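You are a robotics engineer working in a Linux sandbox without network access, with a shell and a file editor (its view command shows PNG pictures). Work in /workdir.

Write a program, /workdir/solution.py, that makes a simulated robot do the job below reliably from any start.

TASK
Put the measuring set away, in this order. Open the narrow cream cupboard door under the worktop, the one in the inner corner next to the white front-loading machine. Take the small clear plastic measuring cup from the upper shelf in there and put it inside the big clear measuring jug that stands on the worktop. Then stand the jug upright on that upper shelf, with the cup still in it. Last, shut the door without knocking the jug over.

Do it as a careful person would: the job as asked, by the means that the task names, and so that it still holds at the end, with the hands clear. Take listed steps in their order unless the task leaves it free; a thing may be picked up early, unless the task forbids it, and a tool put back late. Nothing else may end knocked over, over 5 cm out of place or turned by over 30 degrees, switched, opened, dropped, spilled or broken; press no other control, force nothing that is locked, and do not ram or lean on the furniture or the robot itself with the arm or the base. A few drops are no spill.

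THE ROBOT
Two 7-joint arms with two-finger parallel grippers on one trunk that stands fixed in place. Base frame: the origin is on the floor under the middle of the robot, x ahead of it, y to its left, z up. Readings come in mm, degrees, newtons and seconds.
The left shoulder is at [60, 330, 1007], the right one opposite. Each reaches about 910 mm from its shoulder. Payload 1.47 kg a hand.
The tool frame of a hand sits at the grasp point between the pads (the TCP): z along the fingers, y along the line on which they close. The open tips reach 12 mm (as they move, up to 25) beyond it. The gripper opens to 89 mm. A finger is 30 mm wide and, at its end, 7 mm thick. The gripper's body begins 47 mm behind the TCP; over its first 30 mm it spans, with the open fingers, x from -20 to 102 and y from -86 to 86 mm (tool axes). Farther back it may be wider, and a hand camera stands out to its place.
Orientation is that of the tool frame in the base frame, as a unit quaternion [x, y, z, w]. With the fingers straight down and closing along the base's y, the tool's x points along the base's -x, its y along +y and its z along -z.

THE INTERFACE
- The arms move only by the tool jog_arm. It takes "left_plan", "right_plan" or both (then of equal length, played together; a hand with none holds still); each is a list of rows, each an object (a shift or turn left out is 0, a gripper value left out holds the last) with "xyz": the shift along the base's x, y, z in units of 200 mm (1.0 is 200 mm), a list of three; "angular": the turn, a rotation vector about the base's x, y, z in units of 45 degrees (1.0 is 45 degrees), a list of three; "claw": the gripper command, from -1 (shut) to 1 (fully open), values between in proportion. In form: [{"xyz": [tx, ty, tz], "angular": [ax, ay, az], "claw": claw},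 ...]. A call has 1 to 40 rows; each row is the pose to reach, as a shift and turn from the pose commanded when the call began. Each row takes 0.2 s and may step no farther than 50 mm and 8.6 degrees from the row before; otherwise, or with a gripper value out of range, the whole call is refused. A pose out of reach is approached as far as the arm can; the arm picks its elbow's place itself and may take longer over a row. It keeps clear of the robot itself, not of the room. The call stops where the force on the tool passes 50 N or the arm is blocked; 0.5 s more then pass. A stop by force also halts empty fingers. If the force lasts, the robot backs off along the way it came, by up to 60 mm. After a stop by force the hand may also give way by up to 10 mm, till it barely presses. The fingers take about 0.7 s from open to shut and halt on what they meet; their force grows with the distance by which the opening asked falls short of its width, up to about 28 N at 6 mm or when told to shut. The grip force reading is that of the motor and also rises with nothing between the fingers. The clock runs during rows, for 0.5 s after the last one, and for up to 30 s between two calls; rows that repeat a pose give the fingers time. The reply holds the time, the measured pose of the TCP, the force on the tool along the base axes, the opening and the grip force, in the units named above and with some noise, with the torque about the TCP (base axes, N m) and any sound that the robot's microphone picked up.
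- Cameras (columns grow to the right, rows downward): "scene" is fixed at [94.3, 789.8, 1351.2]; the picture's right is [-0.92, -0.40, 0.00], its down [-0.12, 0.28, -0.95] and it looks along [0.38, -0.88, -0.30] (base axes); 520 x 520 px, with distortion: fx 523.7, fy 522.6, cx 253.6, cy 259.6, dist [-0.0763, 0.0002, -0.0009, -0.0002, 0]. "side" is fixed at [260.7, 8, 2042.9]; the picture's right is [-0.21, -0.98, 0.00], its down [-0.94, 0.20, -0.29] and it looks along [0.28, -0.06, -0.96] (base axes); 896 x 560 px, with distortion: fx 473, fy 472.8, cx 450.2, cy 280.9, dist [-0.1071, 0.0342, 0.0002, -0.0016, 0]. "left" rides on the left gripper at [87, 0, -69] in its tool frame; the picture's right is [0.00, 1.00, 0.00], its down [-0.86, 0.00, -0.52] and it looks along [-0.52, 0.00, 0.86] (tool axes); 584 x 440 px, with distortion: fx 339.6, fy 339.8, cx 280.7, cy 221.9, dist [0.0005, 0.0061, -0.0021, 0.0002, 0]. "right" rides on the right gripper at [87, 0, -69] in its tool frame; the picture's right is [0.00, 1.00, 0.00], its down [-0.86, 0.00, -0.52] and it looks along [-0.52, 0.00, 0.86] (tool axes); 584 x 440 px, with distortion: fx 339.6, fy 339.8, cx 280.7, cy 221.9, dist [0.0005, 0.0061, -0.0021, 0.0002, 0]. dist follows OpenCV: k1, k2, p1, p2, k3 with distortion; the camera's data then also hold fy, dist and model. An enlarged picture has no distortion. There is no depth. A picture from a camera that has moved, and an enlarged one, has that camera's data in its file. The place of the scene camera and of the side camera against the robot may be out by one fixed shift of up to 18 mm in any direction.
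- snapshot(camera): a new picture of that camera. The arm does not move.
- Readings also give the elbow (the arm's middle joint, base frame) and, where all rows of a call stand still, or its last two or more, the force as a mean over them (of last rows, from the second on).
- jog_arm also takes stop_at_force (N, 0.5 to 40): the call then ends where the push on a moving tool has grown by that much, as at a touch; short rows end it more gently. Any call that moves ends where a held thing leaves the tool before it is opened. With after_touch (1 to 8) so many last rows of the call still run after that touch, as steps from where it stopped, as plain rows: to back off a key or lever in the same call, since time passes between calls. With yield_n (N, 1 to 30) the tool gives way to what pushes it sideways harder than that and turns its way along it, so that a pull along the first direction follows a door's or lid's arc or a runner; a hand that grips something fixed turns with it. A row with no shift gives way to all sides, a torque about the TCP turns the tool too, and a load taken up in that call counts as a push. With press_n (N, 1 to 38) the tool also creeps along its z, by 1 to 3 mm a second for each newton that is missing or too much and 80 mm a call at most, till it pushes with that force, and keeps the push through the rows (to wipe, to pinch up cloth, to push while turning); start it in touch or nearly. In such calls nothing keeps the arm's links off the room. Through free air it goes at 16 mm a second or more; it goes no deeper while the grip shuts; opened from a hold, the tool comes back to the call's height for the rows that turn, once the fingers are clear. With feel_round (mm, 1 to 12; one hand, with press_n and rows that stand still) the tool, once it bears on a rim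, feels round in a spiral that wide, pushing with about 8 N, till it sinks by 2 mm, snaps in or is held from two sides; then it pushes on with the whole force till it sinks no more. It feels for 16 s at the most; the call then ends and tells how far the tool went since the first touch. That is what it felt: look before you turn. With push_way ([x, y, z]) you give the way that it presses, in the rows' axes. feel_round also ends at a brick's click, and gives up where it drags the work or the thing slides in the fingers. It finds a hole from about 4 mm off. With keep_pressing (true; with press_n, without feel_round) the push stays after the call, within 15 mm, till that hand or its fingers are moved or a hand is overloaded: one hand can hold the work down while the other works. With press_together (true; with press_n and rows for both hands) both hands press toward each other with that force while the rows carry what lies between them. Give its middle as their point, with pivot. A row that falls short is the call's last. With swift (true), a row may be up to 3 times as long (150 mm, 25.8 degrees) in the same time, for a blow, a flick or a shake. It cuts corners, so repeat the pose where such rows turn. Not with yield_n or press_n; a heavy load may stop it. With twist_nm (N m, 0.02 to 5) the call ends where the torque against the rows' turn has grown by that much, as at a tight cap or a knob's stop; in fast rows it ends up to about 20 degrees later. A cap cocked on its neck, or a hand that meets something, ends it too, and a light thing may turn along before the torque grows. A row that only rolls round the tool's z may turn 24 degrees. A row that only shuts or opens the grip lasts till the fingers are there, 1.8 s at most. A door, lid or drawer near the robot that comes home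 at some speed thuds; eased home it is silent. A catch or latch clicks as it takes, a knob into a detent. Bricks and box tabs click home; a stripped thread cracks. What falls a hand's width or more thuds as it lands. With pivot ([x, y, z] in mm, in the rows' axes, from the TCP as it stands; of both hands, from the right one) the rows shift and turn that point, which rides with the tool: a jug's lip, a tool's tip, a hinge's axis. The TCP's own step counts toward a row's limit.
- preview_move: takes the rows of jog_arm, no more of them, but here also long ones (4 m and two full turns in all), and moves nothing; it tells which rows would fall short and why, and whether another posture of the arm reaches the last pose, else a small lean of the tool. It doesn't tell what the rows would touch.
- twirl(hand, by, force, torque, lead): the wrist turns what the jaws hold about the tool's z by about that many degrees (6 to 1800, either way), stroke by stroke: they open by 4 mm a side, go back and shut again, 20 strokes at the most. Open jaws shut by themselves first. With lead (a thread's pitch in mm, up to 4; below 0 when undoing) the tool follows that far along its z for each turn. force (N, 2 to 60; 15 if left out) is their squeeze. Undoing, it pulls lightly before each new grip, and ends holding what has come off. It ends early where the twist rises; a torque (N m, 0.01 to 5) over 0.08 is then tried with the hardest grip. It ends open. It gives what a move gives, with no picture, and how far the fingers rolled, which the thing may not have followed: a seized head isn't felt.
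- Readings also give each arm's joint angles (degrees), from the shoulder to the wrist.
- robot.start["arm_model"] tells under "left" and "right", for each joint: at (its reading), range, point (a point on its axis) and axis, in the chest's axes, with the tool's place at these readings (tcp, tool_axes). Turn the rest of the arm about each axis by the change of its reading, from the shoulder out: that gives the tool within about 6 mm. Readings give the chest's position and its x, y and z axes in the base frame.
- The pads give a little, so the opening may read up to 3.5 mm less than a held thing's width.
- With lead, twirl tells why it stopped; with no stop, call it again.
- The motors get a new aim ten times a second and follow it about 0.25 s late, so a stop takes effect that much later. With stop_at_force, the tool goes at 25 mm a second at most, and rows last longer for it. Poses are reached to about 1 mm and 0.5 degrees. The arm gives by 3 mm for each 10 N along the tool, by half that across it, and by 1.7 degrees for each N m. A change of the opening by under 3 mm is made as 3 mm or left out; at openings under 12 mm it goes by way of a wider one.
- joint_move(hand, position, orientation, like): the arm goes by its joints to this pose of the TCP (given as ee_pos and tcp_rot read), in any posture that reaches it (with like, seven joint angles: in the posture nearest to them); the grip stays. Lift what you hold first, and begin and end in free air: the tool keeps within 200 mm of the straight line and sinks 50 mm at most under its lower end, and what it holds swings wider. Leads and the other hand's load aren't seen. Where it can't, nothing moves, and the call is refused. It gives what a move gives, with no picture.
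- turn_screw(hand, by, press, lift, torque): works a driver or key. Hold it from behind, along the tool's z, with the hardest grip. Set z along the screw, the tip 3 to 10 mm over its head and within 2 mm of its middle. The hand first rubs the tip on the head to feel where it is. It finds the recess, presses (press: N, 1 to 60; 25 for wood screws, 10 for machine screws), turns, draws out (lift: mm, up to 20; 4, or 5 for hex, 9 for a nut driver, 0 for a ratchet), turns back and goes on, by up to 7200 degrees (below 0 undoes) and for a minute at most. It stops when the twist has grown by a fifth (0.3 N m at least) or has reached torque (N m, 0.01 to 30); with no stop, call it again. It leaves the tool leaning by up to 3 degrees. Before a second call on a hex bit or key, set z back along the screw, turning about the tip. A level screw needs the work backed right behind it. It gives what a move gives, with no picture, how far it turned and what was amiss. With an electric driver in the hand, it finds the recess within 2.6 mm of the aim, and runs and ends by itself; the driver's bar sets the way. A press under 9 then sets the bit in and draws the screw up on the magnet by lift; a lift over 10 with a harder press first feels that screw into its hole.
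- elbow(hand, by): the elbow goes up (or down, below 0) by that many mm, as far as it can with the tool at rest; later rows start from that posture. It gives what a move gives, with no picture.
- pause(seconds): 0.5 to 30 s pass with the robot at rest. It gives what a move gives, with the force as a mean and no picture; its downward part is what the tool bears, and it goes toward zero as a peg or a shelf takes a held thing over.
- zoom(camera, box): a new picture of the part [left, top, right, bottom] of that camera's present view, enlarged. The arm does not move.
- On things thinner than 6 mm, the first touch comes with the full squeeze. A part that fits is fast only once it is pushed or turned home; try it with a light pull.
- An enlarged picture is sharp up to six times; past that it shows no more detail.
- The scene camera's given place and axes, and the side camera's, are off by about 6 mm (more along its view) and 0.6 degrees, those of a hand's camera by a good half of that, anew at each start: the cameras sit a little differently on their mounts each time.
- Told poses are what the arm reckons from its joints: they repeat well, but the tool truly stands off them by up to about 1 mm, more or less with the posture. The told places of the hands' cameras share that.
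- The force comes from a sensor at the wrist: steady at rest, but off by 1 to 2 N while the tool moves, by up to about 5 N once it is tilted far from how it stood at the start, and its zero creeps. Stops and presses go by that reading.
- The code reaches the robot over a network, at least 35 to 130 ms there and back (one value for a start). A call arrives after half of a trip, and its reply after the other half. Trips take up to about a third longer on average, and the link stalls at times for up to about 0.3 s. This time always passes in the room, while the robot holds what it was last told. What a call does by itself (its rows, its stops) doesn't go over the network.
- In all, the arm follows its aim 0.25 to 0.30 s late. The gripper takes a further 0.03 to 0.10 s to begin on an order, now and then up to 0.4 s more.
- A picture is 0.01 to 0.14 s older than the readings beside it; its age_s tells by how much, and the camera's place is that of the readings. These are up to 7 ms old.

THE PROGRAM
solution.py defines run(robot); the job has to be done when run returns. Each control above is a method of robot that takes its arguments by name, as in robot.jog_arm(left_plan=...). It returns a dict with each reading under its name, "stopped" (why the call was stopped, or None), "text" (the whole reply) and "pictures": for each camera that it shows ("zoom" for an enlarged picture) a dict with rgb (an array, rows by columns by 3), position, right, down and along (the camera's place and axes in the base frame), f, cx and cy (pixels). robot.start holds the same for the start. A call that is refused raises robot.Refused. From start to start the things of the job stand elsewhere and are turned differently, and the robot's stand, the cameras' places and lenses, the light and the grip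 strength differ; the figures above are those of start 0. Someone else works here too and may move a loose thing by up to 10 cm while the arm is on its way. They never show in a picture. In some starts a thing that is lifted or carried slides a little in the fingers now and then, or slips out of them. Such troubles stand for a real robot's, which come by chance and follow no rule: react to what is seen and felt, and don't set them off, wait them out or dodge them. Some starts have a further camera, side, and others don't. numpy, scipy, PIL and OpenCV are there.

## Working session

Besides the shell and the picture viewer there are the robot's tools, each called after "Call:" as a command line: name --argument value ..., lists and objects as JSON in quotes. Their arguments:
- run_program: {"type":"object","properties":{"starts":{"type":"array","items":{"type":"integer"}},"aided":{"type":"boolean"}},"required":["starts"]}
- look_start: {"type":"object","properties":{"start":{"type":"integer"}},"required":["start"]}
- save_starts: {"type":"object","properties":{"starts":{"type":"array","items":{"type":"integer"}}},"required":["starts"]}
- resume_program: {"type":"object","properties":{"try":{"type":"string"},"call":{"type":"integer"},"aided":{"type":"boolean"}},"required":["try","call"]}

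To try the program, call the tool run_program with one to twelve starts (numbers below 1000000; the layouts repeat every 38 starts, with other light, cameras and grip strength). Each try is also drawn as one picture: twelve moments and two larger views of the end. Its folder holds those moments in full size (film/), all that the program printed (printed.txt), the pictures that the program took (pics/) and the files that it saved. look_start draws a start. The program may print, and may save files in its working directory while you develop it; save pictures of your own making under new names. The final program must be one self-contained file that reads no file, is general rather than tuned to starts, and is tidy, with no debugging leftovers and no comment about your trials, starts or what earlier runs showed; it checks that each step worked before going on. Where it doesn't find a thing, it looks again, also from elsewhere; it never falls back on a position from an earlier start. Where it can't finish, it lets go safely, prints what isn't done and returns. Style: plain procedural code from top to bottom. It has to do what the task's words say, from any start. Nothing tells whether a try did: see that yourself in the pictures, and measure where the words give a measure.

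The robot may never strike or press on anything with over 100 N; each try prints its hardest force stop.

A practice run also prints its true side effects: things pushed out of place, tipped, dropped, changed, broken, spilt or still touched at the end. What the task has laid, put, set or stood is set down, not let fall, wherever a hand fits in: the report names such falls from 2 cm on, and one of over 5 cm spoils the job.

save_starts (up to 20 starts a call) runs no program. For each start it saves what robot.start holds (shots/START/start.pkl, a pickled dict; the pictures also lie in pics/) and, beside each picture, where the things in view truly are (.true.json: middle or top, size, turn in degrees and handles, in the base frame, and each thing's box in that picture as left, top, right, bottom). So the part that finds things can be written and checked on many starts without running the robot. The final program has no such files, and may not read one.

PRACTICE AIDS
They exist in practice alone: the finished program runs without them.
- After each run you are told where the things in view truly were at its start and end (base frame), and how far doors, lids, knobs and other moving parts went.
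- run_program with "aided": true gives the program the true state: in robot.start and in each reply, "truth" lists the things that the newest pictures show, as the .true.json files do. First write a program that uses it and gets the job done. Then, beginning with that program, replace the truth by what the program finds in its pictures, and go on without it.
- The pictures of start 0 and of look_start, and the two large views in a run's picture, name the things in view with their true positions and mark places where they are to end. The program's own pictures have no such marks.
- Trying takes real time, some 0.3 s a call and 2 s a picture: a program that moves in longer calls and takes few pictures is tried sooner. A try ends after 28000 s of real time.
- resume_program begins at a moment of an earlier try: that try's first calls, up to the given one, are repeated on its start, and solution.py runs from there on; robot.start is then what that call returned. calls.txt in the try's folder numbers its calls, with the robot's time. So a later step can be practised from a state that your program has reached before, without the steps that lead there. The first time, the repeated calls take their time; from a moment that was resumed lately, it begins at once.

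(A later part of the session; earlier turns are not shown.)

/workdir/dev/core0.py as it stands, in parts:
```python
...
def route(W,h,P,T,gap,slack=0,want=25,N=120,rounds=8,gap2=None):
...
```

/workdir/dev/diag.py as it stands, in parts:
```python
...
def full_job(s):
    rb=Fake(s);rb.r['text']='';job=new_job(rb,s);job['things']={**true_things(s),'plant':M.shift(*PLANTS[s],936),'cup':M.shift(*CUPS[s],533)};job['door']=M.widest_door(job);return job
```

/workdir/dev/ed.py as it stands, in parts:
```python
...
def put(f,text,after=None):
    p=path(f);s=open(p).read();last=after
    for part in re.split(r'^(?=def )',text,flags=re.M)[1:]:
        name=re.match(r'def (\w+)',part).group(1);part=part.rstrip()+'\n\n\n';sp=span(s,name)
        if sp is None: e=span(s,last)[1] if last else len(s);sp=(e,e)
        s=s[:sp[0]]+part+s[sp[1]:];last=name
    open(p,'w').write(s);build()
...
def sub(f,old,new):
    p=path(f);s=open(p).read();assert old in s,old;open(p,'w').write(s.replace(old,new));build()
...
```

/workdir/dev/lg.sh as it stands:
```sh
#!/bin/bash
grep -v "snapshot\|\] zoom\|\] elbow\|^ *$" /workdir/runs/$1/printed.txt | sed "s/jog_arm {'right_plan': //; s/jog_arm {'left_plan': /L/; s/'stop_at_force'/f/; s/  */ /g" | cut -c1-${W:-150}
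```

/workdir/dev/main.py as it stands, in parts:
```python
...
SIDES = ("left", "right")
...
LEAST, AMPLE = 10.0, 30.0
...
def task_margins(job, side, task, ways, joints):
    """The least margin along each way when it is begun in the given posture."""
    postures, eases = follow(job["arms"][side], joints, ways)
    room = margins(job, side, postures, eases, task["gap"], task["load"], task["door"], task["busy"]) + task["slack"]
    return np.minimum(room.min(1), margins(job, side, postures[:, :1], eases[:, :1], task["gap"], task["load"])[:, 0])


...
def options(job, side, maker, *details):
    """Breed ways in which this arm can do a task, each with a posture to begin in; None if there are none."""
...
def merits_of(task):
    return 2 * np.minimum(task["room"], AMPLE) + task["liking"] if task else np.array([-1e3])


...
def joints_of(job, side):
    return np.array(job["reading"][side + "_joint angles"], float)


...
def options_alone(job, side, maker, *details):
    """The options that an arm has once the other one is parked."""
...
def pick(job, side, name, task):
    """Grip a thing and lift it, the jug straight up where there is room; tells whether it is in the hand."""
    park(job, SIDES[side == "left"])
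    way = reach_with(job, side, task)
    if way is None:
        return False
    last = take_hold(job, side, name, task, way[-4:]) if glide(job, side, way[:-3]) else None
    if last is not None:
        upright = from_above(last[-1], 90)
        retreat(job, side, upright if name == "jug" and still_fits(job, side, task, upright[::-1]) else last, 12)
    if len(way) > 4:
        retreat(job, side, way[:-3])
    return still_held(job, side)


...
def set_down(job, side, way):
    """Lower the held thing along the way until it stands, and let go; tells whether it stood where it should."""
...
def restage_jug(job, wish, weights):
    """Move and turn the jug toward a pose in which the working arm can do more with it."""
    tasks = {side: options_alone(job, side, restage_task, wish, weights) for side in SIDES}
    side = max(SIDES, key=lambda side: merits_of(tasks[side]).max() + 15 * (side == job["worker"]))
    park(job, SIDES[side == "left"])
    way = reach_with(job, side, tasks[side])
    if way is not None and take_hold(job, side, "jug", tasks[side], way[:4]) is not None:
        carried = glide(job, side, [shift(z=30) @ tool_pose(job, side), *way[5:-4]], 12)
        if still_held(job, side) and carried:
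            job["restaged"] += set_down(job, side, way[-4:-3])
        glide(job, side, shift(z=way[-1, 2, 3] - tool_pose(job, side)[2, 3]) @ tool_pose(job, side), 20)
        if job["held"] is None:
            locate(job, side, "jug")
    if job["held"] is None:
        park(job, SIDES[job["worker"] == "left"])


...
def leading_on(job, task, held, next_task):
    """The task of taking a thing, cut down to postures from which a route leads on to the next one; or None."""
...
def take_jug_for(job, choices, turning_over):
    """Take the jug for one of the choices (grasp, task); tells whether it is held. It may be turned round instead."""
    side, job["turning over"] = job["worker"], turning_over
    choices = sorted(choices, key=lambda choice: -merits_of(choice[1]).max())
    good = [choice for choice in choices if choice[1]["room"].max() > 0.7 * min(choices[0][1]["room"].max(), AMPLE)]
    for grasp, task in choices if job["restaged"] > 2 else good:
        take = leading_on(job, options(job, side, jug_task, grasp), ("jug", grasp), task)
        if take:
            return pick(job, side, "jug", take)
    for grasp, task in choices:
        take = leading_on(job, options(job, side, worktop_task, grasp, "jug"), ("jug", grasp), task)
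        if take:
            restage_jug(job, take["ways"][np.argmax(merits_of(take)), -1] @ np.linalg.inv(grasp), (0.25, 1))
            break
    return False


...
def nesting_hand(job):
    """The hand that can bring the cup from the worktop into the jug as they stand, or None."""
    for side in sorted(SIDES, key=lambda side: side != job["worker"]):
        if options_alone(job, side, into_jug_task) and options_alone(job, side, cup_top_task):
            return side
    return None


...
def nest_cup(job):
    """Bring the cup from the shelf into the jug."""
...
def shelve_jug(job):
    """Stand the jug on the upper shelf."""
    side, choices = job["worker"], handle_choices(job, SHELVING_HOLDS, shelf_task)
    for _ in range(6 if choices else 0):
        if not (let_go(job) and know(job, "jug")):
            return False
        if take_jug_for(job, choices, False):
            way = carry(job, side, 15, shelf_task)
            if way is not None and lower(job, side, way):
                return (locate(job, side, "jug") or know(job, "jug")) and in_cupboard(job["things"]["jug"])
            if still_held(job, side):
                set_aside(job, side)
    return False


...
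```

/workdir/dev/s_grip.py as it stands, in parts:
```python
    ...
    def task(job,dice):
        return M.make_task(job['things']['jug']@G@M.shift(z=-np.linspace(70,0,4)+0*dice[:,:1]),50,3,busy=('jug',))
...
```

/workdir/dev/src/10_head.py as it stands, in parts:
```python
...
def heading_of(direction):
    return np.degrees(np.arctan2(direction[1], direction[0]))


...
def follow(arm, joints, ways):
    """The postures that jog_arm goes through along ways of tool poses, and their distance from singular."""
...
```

```bash
cd /workdir/dev; W=150 ./lg.sh 041_start64 | sed -n '/<< fetch_cup/,$p' | head -75; grep -n "def cup_on_fingers" -A16 src/48_things.py
```

```text
<< fetch_cup True
 options left into_jug_task (3, 11) 2.4
 options left cup_top_task (593, 48) 0.3
>> lower_cup_into_jug left
 options left cup_top_task (593, 48) 0.3
>> pick left cup
 [62] L5} t 159.1 p [ -11.9 -233.5 1085.8] F [-0.2 0.1 -0.3] gap 66.5 
 route left 593 ([35, 59, 29, 34], 2774) 2.2
 [63] L1} t 162.7 p [ -11.6 -233.2 1085.8] F [-0.1 -0.2 -0.2] gap 0.0 
 [64] L15} t 166.3 p [-241.2 -298.9 869.2] F [-0.2 -0.2 -0.4] gap 0.0 
 [66] L8} t 169.9 p [-216.4 -323.3 866.1] F [-0. -0.1 -0.4] gap 0.0 
 [68] L19} t 175.6 p [ 71.5 -197.3 1222.5] F [0. 0.4 0.1] gap 0.0 
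 [70] L30} t 183.2 p [ 46.5 -221.3 1084.3] F [-0.4 0. 0.3] gap 0.0 
 [72] L1} t 185.2 p [ 47.9 -221.2 1083.3] F [-0.5 0. -0.1] gap 0.0 
 FIT[73] fit_standing cup [ 46.4 -221.6 936. ] yaw 1 tilt 0 q 0.99 share 0.94 | true [ 46. -220.5] z 936.0 tilt 0
 FIT[74] fit_standing cup [ 46.4 -220.9 936. ] yaw 1 tilt 0 q 0.84 share 0.97 | true [ 46. -220.5] z 936.0 tilt 0
 [75] L1} t 187.1 p [ 46.5 -221. 1084.6] F [-0.2 -0.3 -0.1] gap 0.0 
 [76] L5, f: 4} t 190.4 p [ 46. -220.7 1017.8] F [-0.3 -0.3 -0.3] gap 0.0 
>> grip left cup 0
 [77] L1} t 191.4 p [ 46. -220.7 1017.6] F [-0.1 0.1 -0.5] gap 16.8 
<< grip True
 [78] L7} t 193.4 p [ 46.1 -220.3 1084.6] F [-0.3 -0.1 -0.1] gap 16.8 
<< pick True
 FIT[79] cup_on_fingers [ 67.5 -214.4 1001.9] yaw 0 tilt 15 q 0.29 share 0.32 
>> lose_hold left
<< lose_hold None
<< lower_cup_into_jug None
>> search cup 936.0 0
 options left look_task (569, 107) 0.3
 options right look_task (580, 102) 0.3
 route left 569 ([57], 877) 0.2
 [80] L1} t 196.2 p [ 46. -220.3 1084.4] F [-0.5 -0.3 -0.2] gap 88.8 
 [81] L22} t 201.2 p [-203.3 -141.2 1475. ] F [0.4 0.9 0. ] gap 88.8 
 FIT[84] fit_standing cup [ 20.6 -271.2 936. ] yaw 0 tilt 0 q 0.96 share 1.00 | true [ 18.9 -271.4] z 936.0 tilt 0
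 FIT[85] fit_standing cup [ 19.3 -271. 936. ] yaw 0 tilt 0 q 1.02 share 1.00 | true [ 18.9 -271.4] z 936.0 tilt 0
<< search None
 options left into_jug_task (25, 12) 2.4
 options left cup_top_task (588, 48) 0.3
>> lower_cup_into_jug left
 options left cup_top_task (588, 48) 0.3
>> pick left cup
 route left 588 ([48], 554) 0.2
 [86] L1} t 208.1 p [-202.9 -141.4 1474.9] F [-0.1 1. 0.1] gap 0.0 
 [87] L24} t 213.5 p [ 19.6 -270.5 1083.2] F [-0.3 0. -0.3] gap 0.0 
 [88] L1} t 214.4 p [ 19. -271.3 1084.7] F [-0.3 0.1 -0.1] gap 0.0 
 FIT[89] fit_standing cup [ 20. -271.4 936. ] yaw 0 tilt 0 q 0.96 share 0.91 | true [ 18.9 -271.4] z 936.0 tilt 0
 FIT[90] fit_standing cup [ 19.4 -271.9 936. ] yaw 0 tilt 0 q 0.94 share 0.94 | true [ 18.9 -271.4] z 936.0 tilt 0
 [91] L1} t 216.3 p [ 19.1 -271.2 1084.6] F [-0.4 0. 0. ] gap 0.0 
 [92] L5, f: 4} t 219.7 p [ 20. -272.4 1017.5] F [-0.1 0.2 -0.2] gap 0.0 
>> grip left cup 0
 [93] L1} t 220.7 p [ 19.9 -272.3 1017.7] F [-0.2 -0.2 0.5] gap 16.1 
<< grip True
 [94] L7} t 222.7 p [ 19.5 -271.8 1083.8] F [ 0.2 -0.2 0. ] gap 16.3 
<< pick True
 FIT[95] cup_on_fingers [ 19.1 -268.3 1004. ] yaw -0 tilt 1 q 1.16 share 0.37 
 options left into_jug_task (65, 12) 2.0
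 route left 65 None 7.9
 route left 65 None 8.3
 options left into_jug_task (88, 12) 2.3
 route left 88 None 8.1
 route left 88 None 7.7
 options left into_jug_task (129, 12) 2.0
 route left 129 None 6.8
 route left 129 None 7.8
>> set_aside left
 options left worktop_task (702, 30) 0.3
 route left 702 ([57], 198) 0.1
 [96] L9} t 255.1 p [ 73.2 -190.5 1093. ] F [-0.3 -0.3 -1. ] gap 16.3 
>> lower left
 [97] L1, f: 8} t 256.0 p [ 74.4 -190.6 1092.7] F [-0.6 -0.1 -0.6] gap 16.3 
>> set_down left
 [98] L20, f: 2.5} t 260.1 p [ 73.6 -190.9 1017.2] F [-0.4 -0.1 -0.1] gap 16.3 STOP stopped in row 18 (left hand): the force on the tool changed by as
 [99] L1} t 261.3 p [ 73.6 -190.9 1017.2] F [-0.3 -0.1 0. ] gap 0.0 
<< set_down True
 [100] L6} t 263.1 p [ 73.6 -190. 1093.3] F [-0.2 0.2 -0.1] gap 0.0 
119:def cup_on_fingers(job, side):
120-    """Whether the cup hangs on the spread fingers, which their opening doesn't tell."""
121-    pads, from_pads = tool_pose(job, side) @ shift(z=10), shift(z=-10) @ np.linalg.inv(job["held"][1])
122-    _, quality, _ = best_fit(job, [snapshot(job, side)], YELLOWER, shape_of("cup"), lambda x, z, sag, skew:
123-                             pads @ shift(x, 0, z) @ spin("y", sag) @ spin("x", skew) @ from_pads,
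124-                             [(-8, 8), (-12, 12), (-15, 15), (-4, 4)])
125-    if quality < 0.62:
126-        lose_hold(job, side)
127-    return job["held"] is not None
128-
129-
130-def slippage(grasp, other):
131-    """How far the jug's foot or mouth lies apart between two grasps."""
132-    ends = apply(np.linalg.inv([grasp, other]), np.array([[0, 0, 0], [0, 0, JUG_HEIGHT]]))
133-    return np.linalg.norm(ends[0] - ends[1], axis=1).max()
134-
135-
```

```bash
cd /workdir/dev; W=150 ./lg.sh 041_start51 | sed -n '/<< restage_jug/,/>> cover_and/p' | grep -v "options\|route" | head -50
```

```text
<< restage_jug None
<< draw_cup_near True
<< fetch_cup True
>> fetch_cup
>> draw_cup_near -5.0
 [63] L7} t 169.9 p [ -47.4 -30.9 1151.7] F [-0.2 0.1 -0.1] gap 48.0 
 [64] L1} t 172.6 p [ -47.7 -30.7 1151.9] F [-0.2 0.1 -0.1] gap 88.8 
 [65] L20} t 177.2 p [ -10. -276.6 1151.7] F [-0. 0.2 0.3] gap 88.8 
 [68] L10} t 181.7 p [-192.7 -246.1 1095.2] F [ 0.2 -0.2 0.6] gap 88.8 
 [70] L21} t 187.6 p [-235.1 -223.4 929.4] F [ 0.3 -0.1 0.5] gap 88.8 
 [72] L28} t 194.8 p [ -43.8 -159.9 628. ] F [-0. 0.4 0.2] gap 88.8 
 [74] L7} t 197.8 p [ 49. -206.1 680. ] F [-0.2 0.4 0.1] gap 88.8 
 FIT[76] fit_standing cup [ 286.4 -126.5 533. ] yaw 0 tilt 0 q 0.44 share 1.00 | true [ 286.4 -118.8] z 533.0 tilt 0
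 FIT[77] fit_standing cup [ 282.1 -122.3 533. ] yaw 0 tilt 0 q 0.46 share 1.00 | true [ 286.4 -118.8] z 533.0 tilt 0
>> pick left jug
 [78] L1} t 205.7 p [ 48.5 -206.1 680.7] F [0.1 0.2 0. ] gap 48.0 
 [79] L30} t 212.3 p [-251.8 -365.4 724.7] F [-0.1 0.2 0.1] gap 48.0 
 [80] L8} t 214.6 p [-199.2 -274.3 680.2] F [-0.5 0.1 0.2] gap 48.0 
 [81] L10} t 217.2 p [-197.5 -258.7 847.4] F [-0.2 0.3 0.1] gap 48.0 
 [83] L8} t 220.3 p [-170.6 -326.9 977.9] F [-0.4 0.2 0.3] gap 48.0 
 [85] L13} t 224.7 p [-107.6 -217.6 1222.6] F [0.1 0.4 0. ] gap 48.0 
 [87] L9} t 228.1 p [-112.9 -87.1 1092.8] F [0.1 0.2 0.3] gap 48.0 
 [89] L1} t 229.9 p [-112.7 -87.2 1092.9] F [-0. 0.4 0.1] gap 48.0 
 FIT[90] fit_standing jug [ 107.5 -137.4 936. ] yaw -177 tilt 0 q 0.52 share 0.97 | true [ 106.7 -138.8] z 936.0 yaw -180 tilt 0
 FIT[91] fit_standing jug [ 107.5 -138.3 936. ] yaw -177 tilt 0 q 0.53 share 0.98 | true [ 106.7 -138.8] z 936.0 yaw -180 tilt 0
<< pick False
<< draw_cup_near True
<< fetch_cup True
>> search jug 936.0 0
 [92] L7} t 234.2 p [ -38.5 -55.2 1052.3] F [-0. 0.4 0.3] gap 48.0 
 [93] L1} t 235.5 p [ -38.3 -55.4 1052. ] F [-0.1 0.6 0.2] gap 88.8 
 [94] L14} t 238.9 p [-222.1 -43.7 1327.6] F [ 0.2 0.5 -0.2] gap 88.8 
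 FIT[97] fit_standing jug [ 106.4 -134.3 936. ] yaw -176 tilt 0 q 0.46 share 1.00 | true [ 106.7 -138.8] z 936.0 yaw -180 tilt 0
 FIT[98] fit_standing jug [ 103.9 -141.2 936. ] yaw -179 tilt 0 q 0.51 share 1.00 | true [ 106.7 -138.8] z 936.0 yaw -180 tilt 0
<< search None
>> fetch_cup
>> draw_cup_near -5.0
 [99] L12} t 249.6 p [-107.5 -217.6 1222.4] F [-0. 0.4 0. ] gap 88.8 
 [101] L10} t 253.2 p [ -97. -142. 1337.4] F [ 0.1 0. -0.2] gap 88.8 
 [102] L16} t 257.1 p [-170.6 -326.5 976.9] F [0.1 0.5 0.3] gap 88.8 
 [104] L16} t 262.0 p [-251.1 -365.8 725.3] F [0.1 0.5 0.1] gap 88.8 
 [106] L35} t 270.7 p [ 64.7 -159.8 671.1] F [-0.2 0.4 0.1] gap 88.8 
 FIT[108] fit_standing cup [ 285.1 -125.6 533. ] yaw 0 tilt 0 q 0.43 share 1.00 | true [ 286.4 -118.8] z 533.0 tilt 0
 FIT[109] fit_standing cup [ 283.3 -121.7 533. ] yaw 0 tilt 0 q 0.47 share 1.00 | true [ 286.4 -118.8] z 533.0 tilt 0
>> pick left jug
 [110] L3} t 275.8 p [ 50.8 -150.1 662.7] F [0.3 0.5 0.2] gap 88.8 
 [111] L1} t 277.8 p [ 50.7 -150. 662.5] F [0.1 0.1 0. ] gap 48.0 
 [112] L11} t 280.6 p [ -45. -160.1 626.7] F [0.3 0.3 0. ] gap 48.0 
 [114] L23} t 286.9 p [-155.2 -398.4 915.3] F [-0.5 0.7 0.2] gap 48.0 
 [115] L25} t 292.6 p [ -50.8 -143.2 1092.9] F [-0.1 0.4 -0.1] gap 48.0 
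```

```bash
cd /workdir/dev; python3 - <<'E'
from ed import *
sub('70','''            job["restaged"] += set_down(job, side, way[-4:-3])
''','''            set_down(job, side, way[-4:-3])
''')
sub('70','''    tasks = {side: options_alone(job, side, restage_task, wish, weights) for side in SIDES}
''','''    job["restaged"] += 1
    tasks = {side: options_alone(job, side, restage_task, wish, weights) for side in SIDES}
''')
put('70','''
def good_enough(job, task):
    """Whether a task at the jug has good room, or at least some once moving the jug has not helped."""
    return bool(task) and (task["room"].max() > 2 * LEAST or job["restaged"] > 1)
''',after='restage_jug')
sub('70','''choices if job["restaged"] > 2 else good:
        take = leading_on(job, options(job, side, jug_task, grasp), ("jug", grasp), task)
        if take:
''','''choices if job["restaged"] > 1 else good:
        take = leading_on(job, options(job, side, jug_task, grasp), ("jug", grasp), task)
        if good_enough(job, take):
''')
sub('70','''if options_alone(job, side, into_jug_task) and options''','''if good_enough(job, options_alone(job, side, into_jug_task)) and options''')
sub('70','''    if last is not None:
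        upright''','''    if last is not None:
        job["restaged"] = 0
        upright''')
sub('70','for _ in range(6 if choices else 0):','for _ in range(8 if choices else 0):')
E
python3 lint.py | tail -1; grep -n "restaged" main.py
nohup sh -c "python3 t20.py $(seq -s' ' 38 56) > o1.txt" >/dev/null 2>&1 &
nohup sh -c "python3 t20.py $(seq -s' ' 57 75) > o2.txt" >/dev/null 2>&1 &
cat src/48_things.py src/50_door.py
```

```text
1726 lines 0 big gaps
1443:        job["restaged"] = 0
1531:    job["restaged"] += 1
1549:    return bool(task) and (task["room"].max() > 2 * LEAST or job["restaged"] > 1)
1590:    for grasp, task in choices if job["restaged"] > 1 else good:
1713:        "worker": None, "parked": set(), "restaged": 0,
# ---------------------------------------------------------------- finding things

def calibrate_camera(job, side):
    """Find how a hand's camera sits on its mount, by where it sees the open fingers."""
    outline = dotted(FINGER_OUTLINE, 2) + [0, gap_of(job, side) / 2, 0]
    edges = np.vstack([edges_of([line.mean(0), line, line]) for line in (outline, outline * [1, -1, 1])])
    view, tool = as_view(job, side, job["start"]["pictures"][side]), tool_pose(job, side)
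    seen, quality, _ = best_fit(job, [view], DARKER, edges, lambda *off: tool @ shift(*off), [(-16, 16)] * 3)
    if quality > 0.5:
        job["cameras"][side] = np.linalg.inv(seen) @ view["pose"]


def fit_room(job, views):
    """Find the room frame by the two edges of the worktop that meet in the inner corner; tells whether both show."""
    line = dotted([(0, -800, 0), (0, 0, 0), (-600, 0, 0)], 20) + [*WORKTOP_CORNER, 0]
    edges = edges_of([line + [inward, inward, z] for inward, z in
                      ((50, WORKTOP), (0, WORKTOP), (0, WORKTOP_UNDERSIDE), (50, WORKTOP_UNDERSIDE))])
    room, quality, _ = best_fit(job, views, YELLOWER, edges, lambda x, y, turn: shift(x, y) @ spin("z", turn),
                                [(300, 1300), (-800, 800), (-120, 60)])
    marks = apply(room, np.array([(0, -150, 0), (-150, 0, 0)]) + [*WORKTOP_CORNER, WORKTOP])
    found = quality > 0.8 and sum(sample(view["unhidden"], project(view, marks)) for view in views).all()
    if found:
        set_room(job, room)
    return found


def find_room(job):
    """Find the corner with the hands' cameras; if need be, from higher up and turned to either side."""
    for side in SIDES:
        calibrate_camera(job, side)
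    if fit_room(job, [hand_view(job, side, job["start"]["pictures"][side]) for side in SIDES]):
        return True
    for turn in (20, -40, 60):
        for side in SIDES:
            glide(job, side, shift(z=15) @ tool_pose(job, side) @ spin("z", turn))
        if fit_room(job, [snapshot(job, side) for side in SIDES]):
            return True
    return False


def refine_room(job, side):
    """Correct the room frame, across the line of sight, by the dark gap beside the shut door seen from close by."""
    line = dotted([(0, -DOOR_WIDTH - 1.5, DOOR_TOP - 30), (0, -DOOR_WIDTH - 1.5, DOOR_TOP - 160)], 8)
    edges, view = edges_of([line + [0, aside, 0] for aside in (1.2, 1.2, -1.2, -1.2)]), snapshot(job, side)
    x, y = spin("z", heading_of(line[0] - view["pose"][:3, 3]))[:2, 1]
    off, quality, _ = best_fit(job, [view], DARKER, edges, lambda by: shift(by * x, by * y), [(-16, 16)])
    if quality > 0.5:
        set_room(job, job["room"] @ off)


def find_plant(job, view):
    """Note where the pot plant stands, by the green of its leaves."""
    red, green, blue = cv2.blur(view["rgb"], (3, 3)).astype(float).transpose(2, 0, 1)
    leaves = ((green > red) & (green > 1.35 * blue + 5)).astype(np.float32) * view["unhidden"]
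    places = shift(*np.mgrid[0:640:5, -900:300:5], WORKTOP + 165)[..., :3, 3]
    cover = cv2.GaussianBlur(sample(leaves, project(view, places)), (0, 0), 10)
    if cover.max() > 0.2:
        job["things"]["plant"] = shift(*places.reshape(-1, 3)[cover.argmax(), :2], WORKTOP)


def in_cupboard(pose):
    return pose[2, 3] < WORKTOP_UNDERSIDE


def fit_standing(job, view, name, guess, leeway):
    """The cup or the jug, upright on the guess's level and within leeway (x, y) of it; and whether it clearly shows."""
    tint, enough = (GREYER, 0.4) if name == "jug" else (UNTINTED, 0.26) if in_cupboard(guess) else (YELLOWER, 0.48)
    ranges = [(-most, most) for most in leeway] + [(-190, 190)] * (name == "jug")
    pose, quality, share = best_fit(job, [view], tint, shape_of(name),
                                    lambda x, y, turn=0: shift(x, y) @ guess @ spin("z", turn), ranges)
    return pose, quality * min(share / 0.7, 1) ** 0.5 > enough


def locate(job, side, name, guess=None, leeway=(125, 125)):
    """Look from here for the cup or the jug, near a guess or else near its last place; tells whether it was found."""
    view = snapshot(job, side)
    pose, found = fit_standing(job, view, name, job["things"][name] if guess is None else guess, leeway)
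    height = POSTS[name][0][2]
    closer = zoom_on(job, side, view, pose[:3, 3] + [0, 0, height / 2], 0.9 * height)
    if closer:
        pose, found = fit_standing(job, closer, name, pose, (50, 50))
    if found:
        job["things"][name] = pose
    job["sure"][name] = found
    return found


def search(job, name, level, scatter):
    """Look over the whole worktop or shelf for a thing, from a place picked with some scatter."""
    middle, leeway, distances, yaws, pitches, rolls = LOOKOUTS[level]
    off = job["random"].uniform(-scatter, scatter, 4)
    side, _ = reach(job, look_task, (*(middle + off[:2] * leeway / 2), level + 50), distances,
                    yaws + 12 * off[2:3], pitches + 10 * off[3:], rolls)
    if side is None:
        return
    if level == WORKTOP and not scatter:
        find_plant(job, snapshot(job, side))
    locate(job, side, name, shift(*middle, level), leeway)


def know(job, name):
    """Make sure of where the cup or the jug stands, searching first on the level where it was last."""
    low = in_cupboard(job["things"][name]) if name in job["things"] else name == "cup"
    likely, other = (SHELF, WORKTOP) if low else (WORKTOP, SHELF)
    for level, scatter in ((likely, 0), (likely, 0.6), (likely, 1), (other, 0), (likely, 1), (other, 1), (likely, 1)):
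        if not job["sure"][name] and (level == WORKTOP or job["door"] > AJAR):
            search(job, name, level, scatter)
    return job["sure"][name]


def survey(job):
    """Find the room and the jug; until the jug is found, keep off the worktop."""
    job["unseen"] = [((-30, -800, WORKTOP), (600, 150, WORKTOP + 235))]
    found = find_room(job) and know(job, "jug")
    job["unseen"] = []
    return found


def cup_on_fingers(job, side):
    """Whether the cup hangs on the spread fingers, which their opening doesn't tell."""
    pads, from_pads = tool_pose(job, side) @ shift(z=10), shift(z=-10) @ np.linalg.inv(job["held"][1])
    _, quality, _ = best_fit(job, [snapshot(job, side)], YELLOWER, shape_of("cup"), lambda x, z, sag, skew:
                             pads @ shift(x, 0, z) @ spin("y", sag) @ spin("x", skew) @ from_pads,
                             [(-8, 8), (-12, 12), (-15, 15), (-4, 4)])
    if quality < 0.62:
        lose_hold(job, side)
    return job["held"] is not None


def slippage(grasp, other):
    """How far the jug's foot or mouth lies apart between two grasps."""
    ends = apply(np.linalg.inv([grasp, other]), np.array([[0, 0, 0], [0, 0, JUG_HEIGHT]]))
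    return np.linalg.norm(ends[0] - ends[1], axis=1).max()


def fit_grasp(job, views, before):
    """The grasp on the handle that lays the jug best on views in the tool frame, and how well it does."""
    pads = shift(z=10)
    (out, _, up), pitch = (before @ pads)[:3, 3], heading_of(-before[[0, 2], 2])
    pose, quality, _ = best_fit(
        job, views, GREYER, shape_of("jug", close_by=True), lambda x, y, z, sag, twist, skew: pads @ np.linalg.inv(
            shift((out + x).clip(70, 108), y, (up + z).clip(20, 140)) @ aim(180 + twist, pitch + sag, skew)),
        [(-25, 25), (-2.5, 2.5), (-95, 95), (-60, 60), (-5, 5), (-4, 4)])
    return np.linalg.inv(pose), quality


def view_from_tool(job, side):
    view = snapshot(job, side)
    return {**view, "pose": np.linalg.inv(tool_pose(job, side)) @ view["pose"]}


def measure_grasp(job, side):
    """If the jug hangs by its handle, see how it sits in the fingers now, and note whether that shows clearly.

    Where it seems to have slid, the hand nods for two more views, in which only the background moves.
    """
    if job["held"] is None or job["held"][1][0, 3] < JUG_RIM or gap_of(job, side) < 1.5:
        return
    before, here, views = job["held"][1], tool_pose(job, side), [view_from_tool(job, side)]
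    grasp, quality = fit_grasp(job, views, before)
    if slippage(grasp, before) > SLIP:
        for aside, down in ((2, 1), (-1, 2)):
            glide(job, side, here @ spin("x", aside) @ spin("y", down))
            views.append(view_from_tool(job, side))
        glide(job, side, here)
        grasp, quality = fit_grasp(job, views, before)
    if quality > 0.44:
        job["held"] = "jug", grasp
    job["sure"]["jug"] = quality > 0.44 or slippage(grasp, before) < SLIP


# ---------------------------------------------------------------- the door

def widest_door(job):
    """How far the door can open before it comes near the robot's trunk."""
    angles = np.arange(30, DOOR_WIDEST + 1)
    edge = apply(job["room"] @ spin("z", -angles), np.array([(x, -DOOR_WIDTH, 710) for x in (0, DOOR_THICKNESS)]))
    clear = np.minimum.accumulate(box_distance(edge.T, TRUNK).min(0)) > 12
    return float(angles[clear].max(initial=30))


def knob_task(job, dice, end):
    """Come up to the knob, draw the door to the angle end, and back off."""
    around, lean, skew = spread(dice, (-200, 200), (-42, 42), (-12, 12))
    door = np.concatenate([np.full(3, job["door"]), np.linspace(job["door"], end, 7), np.full(2, end)])
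    back = np.array([66, 44, 22] + [0] * 7 + [18, 36]) + 14
    ways = spin("z", -door) @ shift(*KNOB) @ spin("x", around) @ aim(skew, lean) @ shift(z=-back)
    return make_task(ways, 56, 3, -(np.abs(lean) / 6 + np.abs(skew) / 3), door=door, busy=("door",))


def pushing_poses(door, face, radius, height, turn):
    """Poses of shut fingers that just touch the door's outer (face -1) or inner (face 1) side at these angles."""
    local = spin("z", door) @ turn
    tip = tip_reach(0)
    corners = apply(local, np.array([[x, y, z] for x in (-15, 15) for y in (-7, 7) for z in np.linspace(-45, 0, 10)]))
    nearest = np.where(corners[..., 2] + height[..., None] < DOOR_TOP + 3, face * corners[..., 0], 1e3).min(-1)
    return (spin("z", -door) @ shift(DOOR_THICKNESS * (face > 0) - face * nearest, -radius, height) @ local
            @ shift(z=-tip))


def widen_task(job, dice, end):
    """Dip the fingers behind the top of the door, sweep it to the angle end, and lift them out."""
    yaw, follow_door, pitch, roll, radius = spread(dice, (-180, 180), (0, 1), (55, 90), (-180, 180), (270, 335))
    sweep = np.linspace(job["door"] - 5, end, 12)
    hand = np.concatenate([np.full(3, sweep[0]), sweep, np.full(4, end - 3)])
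    door = np.maximum(np.maximum.accumulate(hand), job["door"])
    lift = np.array([90, 60, 30] + [0] * 13 + [30, 60, 90])
    turn = aim(yaw - follow_door * (hand - end), pitch, roll)
    ways = shift(z=lift) @ pushing_poses(hand, 1, radius, np.full(1, DOOR_TOP - 24), turn)
    return make_task(ways, 0, 3, pitch / 8, door=door, busy=("door",))


def shut_task(job, dice, end):
    """Dip the fingers before the door, push it to the angle end, and back off."""
    yaw, last_yaw, pitch, last_pitch, roll, radius, drop = spread(
        dice, (-90, 90), (-60, 60), (35, 90), (15, 50 if end < 10 else 90), (-180, 180), (200, 275), (40, 90))
    part = np.concatenate([np.zeros(3), np.linspace(0, 1, 16), np.ones(2)])
    hand = job["door"] + 5 + part * (end - job["door"] - 5) + np.array([0] * 19 + [6, 12])
    door = np.minimum(np.minimum.accumulate(hand), job["door"])
    lift = np.array([90, 60, 30] + [0] * 18)
    turn = aim(yaw + part * (last_yaw - yaw), pitch + part * (last_pitch - pitch), roll)
    height = DOOR_TOP - 26 - part * (drop - 26) * (end < 10)
    ways = shift(z=lift) @ pushing_poses(hand, -1, radius, height, turn)
    liking = radius / 10 - np.abs(last_yaw) / 6 - np.abs(last_yaw - yaw) / 20
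    return make_task(ways, 0, 18, liking, door=door, busy=("door",))


def crack_door(job):
    """Draw the door ajar by its knob."""
    side, way = reach(job, knob_task, AJAR)
    if side is None:
        return False
    if job["door"] == 0:
        refine_room(job, side)
    glide(job, side, way[:3])
    glide(job, side, way[3], stop_at_force=10)
    gripped = abs(set_gap(job, side, 0) - KNOB_WIDTH) < 6
    if gripped:
        begin = tool_pose(job, side)
        glide(job, side, way[4:10] @ np.linalg.inv(way[3]) @ begin, 10)
        gripped = gap_of(job, side) > KNOB_WIDTH / 2
        job["door"] -= difference(begin, tool_pose(job, side))[1][2]
    set_gap(job, side, 56)
    glide(job, side, tool_pose(job, side) @ shift(z=-36))
    return gripped


def widen_door(job):
    side, way = reach(job, widen_task, widest_door(job))
    if side is None:
        return False
    swept = glide(job, side, way[:4], 20) and glide(job, side, way[4:15], 14)
    job["door"] = widest_door(job)
    glide(job, side, way[15:])
    return swept


def push_door_shut(job, force):
    """Push the door until it stops; tells whether it stopped where it is shut."""
    side, way = reach(job, shut_task, 0.0)
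    if side is None:
        return False
    touched = (glide(job, side, way[:4], 20) and glide(job, side, way[4:17], 16)
               and not glide(job, side, [way[17], way[18], shift(x=14) @ way[18]], 4, stop_at_force=force))
    short = way[18, 0, 3] - tool_pose(job, side)[0, 3]
    shut = touched and short < 7
    job["door"] = 0.0 if shut else np.degrees(np.arcsin(np.clip(short / -way[18, 1, 3], 0, 0.94)))
    glide(job, side, shift(x=-45) @ tool_pose(job, side))
    if shut:
        park(job, side)
    return shut


def open_door(job):
    return any(crack_door(job) for _ in range(3)) and any(widen_door(job) for _ in range(3))


def shut_door(job):
    return any(push_door_shut(job, force) for force in (10, 22, 36))
```

```bash
cd /workdir/dev; for i in $(seq 56); do pgrep -f t20.py >/dev/null || break; sleep 10; done; cat o1.txt o2.txt | sed 's/ shelf \[30, 30, 30\]/S/; s/  */ /g'
```

```text
38 True 192 62 |Rcup |rRJ 147/65>0/79|Rcup S|rRJ 466/37>466/-0|Rjug 
39 True 146 35 |Rcup |Rcup S|Rjug 
40 True 250 81 cover [] cover [18, 34]|Rjug |Rcup |Rcup S|Rjug 
41 True 180 38 |Rcup |rRJ 94/-87>0/0|Rcup S|Rjug 
42 True 160 38 |Rcup |Rcup S|Rjug 
43 True 309 77 cover [44, 50, 41]|rRJ 239/78>0/-0 cover [46, 44, 44]|Rjug |Rcup |Rcup S|Rjug 
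44 True 274 57 cover [29, 32, 34]|Rjug |Rcup |Rcup S|Rjug 
45 True 317 70 cover [40, 50, 44]|rRJ 268/36>0/0 cover [42, 50, 46]|Rjug |Rcup |Rcup S|Rjug 
46 True 238 55 cover [29, 32, 35]|Rjug |Rcup |Rcup S|Rjug 
47 False 6 41 cover [] cover []
48 True 307 89 cover [32, 35, 27]|rRJ 315/93>0/0 cover [33, 34, 28]|Rjug |Rcup |Rcup S|Rjug 
49 True 283 63 cover [35, 35, 35]|rRJ 144/114>51/0 cover [35, 34, 35]|Rjug |Rcup |Rcup S|Rjug 
50 True 306 81 cover [20, 33, 36]|rRJ 145/48>0/-0 cover [20, 32, 36]|Rjug |Rcup |Rcup S|Rjug 
57 True 291 116 cover [] cover [14]|Rjug |Rcup |Rcup S|Rjug 
58 True 190 45 |Rcup |rRJ 191/-135>0/-112|Rcup S|rRJ 147/-111>0/0|Rjug 
59 True 285 67 cover [58, 58, 58]|rRJ 191/-80>0/0 cover [58, 58, 58]|Rjug |Rcup |Rcup S|Rjug 
60 True 142 29 |Rcup |Rcup S|Rjug 
61 True 308 77 cover [29, 32, 34]|rRJ 210/154>0/28 cover [29, 32, 34]|Rjug |Rcup |Rcup S|Rjug 
62 False 143 102 |Rcup |rRJ 55/-111>55/-111|rRJ 52/-110>52/-110|rRJ 52/-110>52/-110|rRJ 52/-110>52/-110|rRJ 50/-110>50/-110|rRJ 51/-110>51/-110|rRJ 51/-110>51/-110|rRJ 50/-110>50/-110|rRJ 51/-110>51/-110|rRJ 51/-110>51/-110|rRJ 51/-110>51/-110|rRJ 51/-110>51/-110|rRJ 50/-110>5
63 True 189 36 |Rcup |rRJ 157/155>21/82|Rcup S|rRJ 146/59>0/0|Rjug 
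64 True 159 53 |Lcup |lRJ 66/52>0/-0|Lcup SX|Ljug 
65 True 288 77 cover [40, 47, 39]|rRJ 229/120>6/-0 cover [42, 47, 39]|Rjug |Rcup |Rcup S|Rjug 
66 False 353 109 cover [41, 42, 46]|rRJ 167/67>0/0 cover [37, 43, 48]|Rjug |Rcup |rRJ 39/50>0/2|rRJ 1/2>0/0|rRJ 2/0>0/0|rRJ 1/0>0/0|rRJ 2/0>0/0|rRJ 2/0>0/0|rRJ 2/-0>0/-0|rRJ 2/-0>0/-0|rRJ 3/0>0/0|rRJ 2/0>0/0|rRJ 1/0>0/0
67 True 167 42 |Rcup |Rcup S|rRJ 146/-159>37/0|Rjug 
68 True 182 41 |Rcup |rRJ 201/179>0/123|Rcup S|rRJ 156/80>0/13|Rjug 
```

```bash
cd /workdir/dev; for i in $(seq 40); do pgrep -f t20.py >/dev/null || break; sleep 10; done; tail -qn 7 o1.txt o2.txt | sed 's/ shelf \[30, 30, 30\]/S/; s/  */ /g'; sed -e '/^for s in/,$d' t20.py > t29.py; cat >> t29.py <<'E'
s=int(sys.argv[1]);n=[0];r2=M.restage_jug
class Stop(Exception): pass
def r3(job,wish,w):
    n[0]+=1
    if n[0]==int(sys.argv[2]):
        print();print({k:v[:2,3] for k,v in job['things'].items()},M.heading_of(job['things']['jug'][:,0]),'wish',wish[:2,3])
        for mk,d in((M.restage_task,(wish,w)),(M.cup_top_task,()),(M.into_jug_task,())):
            t=M.options_alone(job,'right',mk,*d);print(mk.__name__,t and (len(t['room']),t['room'].max(),M.merits_of(t).max(),t['ways'][np.argmax(M.merits_of(t)),[3,-4],:3,3]))
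        raise Stop
    r2(job,wish,w)
M.restage_jug=r3
job=full_job(s%38);job['random']=np.random.default_rng(s);job['worker']=job['holder']=None;job['sure']={'cup':True,'jug':True}
try: M.nest_cup(job)
except Stop: pass
E
(python3 t29.py 62 2 > o3.txt & python3 t29.py 66 4 > o4.txt; wait); cat o3.txt o4.txt
```

```text
50 True 306 81 cover [20, 33, 36]|rRJ 145/48>0/-0 cover [20, 32, 36]|Rjug |Rcup |Rcup S|Rjug 
51 True 358 91 cover [49, 49, 41]|lRJ 157/-99>0/0 cover [49, 52, 41]|Ljug |Lcup |Lcup S|Ljug 
52 True 252 68 cover [42, 37, 36]|Rjug |Rcup |Rcup S|Rjug 
53 True 335 98 cover [29, 32, 33]|Rjug cover [29, 32, 33]|Rjug cover [29, 32, 33]|Rjug |Rcup |Rcup S|Rjug 
54 True 271 67 cover [39, 39, 38]|Rjug |Rcup |Rcup S|Rjug 
55 True 270 67 cover [29, 31, 35]|Rjug |Rcup |Rcup S|Rjug 
56 True 286 63 cover [35, 38, 33]|rRJ 205/23>0/0 cover [38, 37, 31]|Rjug |Rcup |Rcup S|Rjug 
69 True 302 73 cover [38, 42, 44]|rRJ 182/-123>0/0 cover [38, 43, 45]|Rjug |Rcup |Rcup S|Rjug 
70 True 293 81 cover [20, 21]|Rjug |Rcup |Rcup S|Rjug 
71 True 178 43 |Rcup |rRJ 69/137>0/95|Rcup S|rRJ 145/53>0/-0|Rjug 
72 True 202 56 |Rcup |rRJ 55/144>0/57|Rcup S|rRJ 164/49>0/0|Rjug 
73 True 331 80 cover [50, 48, 40]|rRJ 214/67>0/-0 cover [49, 50, 40]|Rjug |Rcup |Rcup S|Rjug 
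74 True 285 60 cover [37, 39, 51]|rRJ 233/-110>0/-0 cover [39, 45, 47]|Rjug |Rcup |Rcup S|Rjug 
75 True 172 33 |Rcup |Rcup S|rRJ 150/160>47/-0|Rjug 
|Rcup |rRJ 55/-111>55/-111
{'jug': array([  88., -207.]), 'plant': array([ 285., -510.]), 'cup': array([  63., -396.])} -43.567903815835365 wish [  93. -259.]
restage_task (383, np.float64(54.53723465061766), np.float64(66.7345490375087), array([[  51., -249., 1061.],
       [  68., -210., 1061.]]))
cup_top_task (581, np.float64(48.0), np.float64(60.0), array([[  63., -396., 1018.],
       [  63., -396., 1084.]]))
into_jug_task None
 cover [41, 42, 46]|rRJ 167/67>0/0 cover [37, 43, 48]|Rjug |Rcup |rRJ 39/50>0/2|rRJ 1/2>0/0
{'plant': array([ 295., -540.]), 'cup': array([  90., -250.]), 'jug': array([  94., -411.])} -160.42481758626406 wish [  96. -411.]
restage_task (549, np.float64(58.25048828125), np.float64(82.46012740492712), array([[  92., -468., 1061.],
       [  94., -468., 1061.]]))
cup_top_task None
into_jug_task (495, np.float64(62.25537109375), np.float64(59.83235651047463), array([[  96., -411., 1057.],
       [  96., -411., 1142.]]))
```

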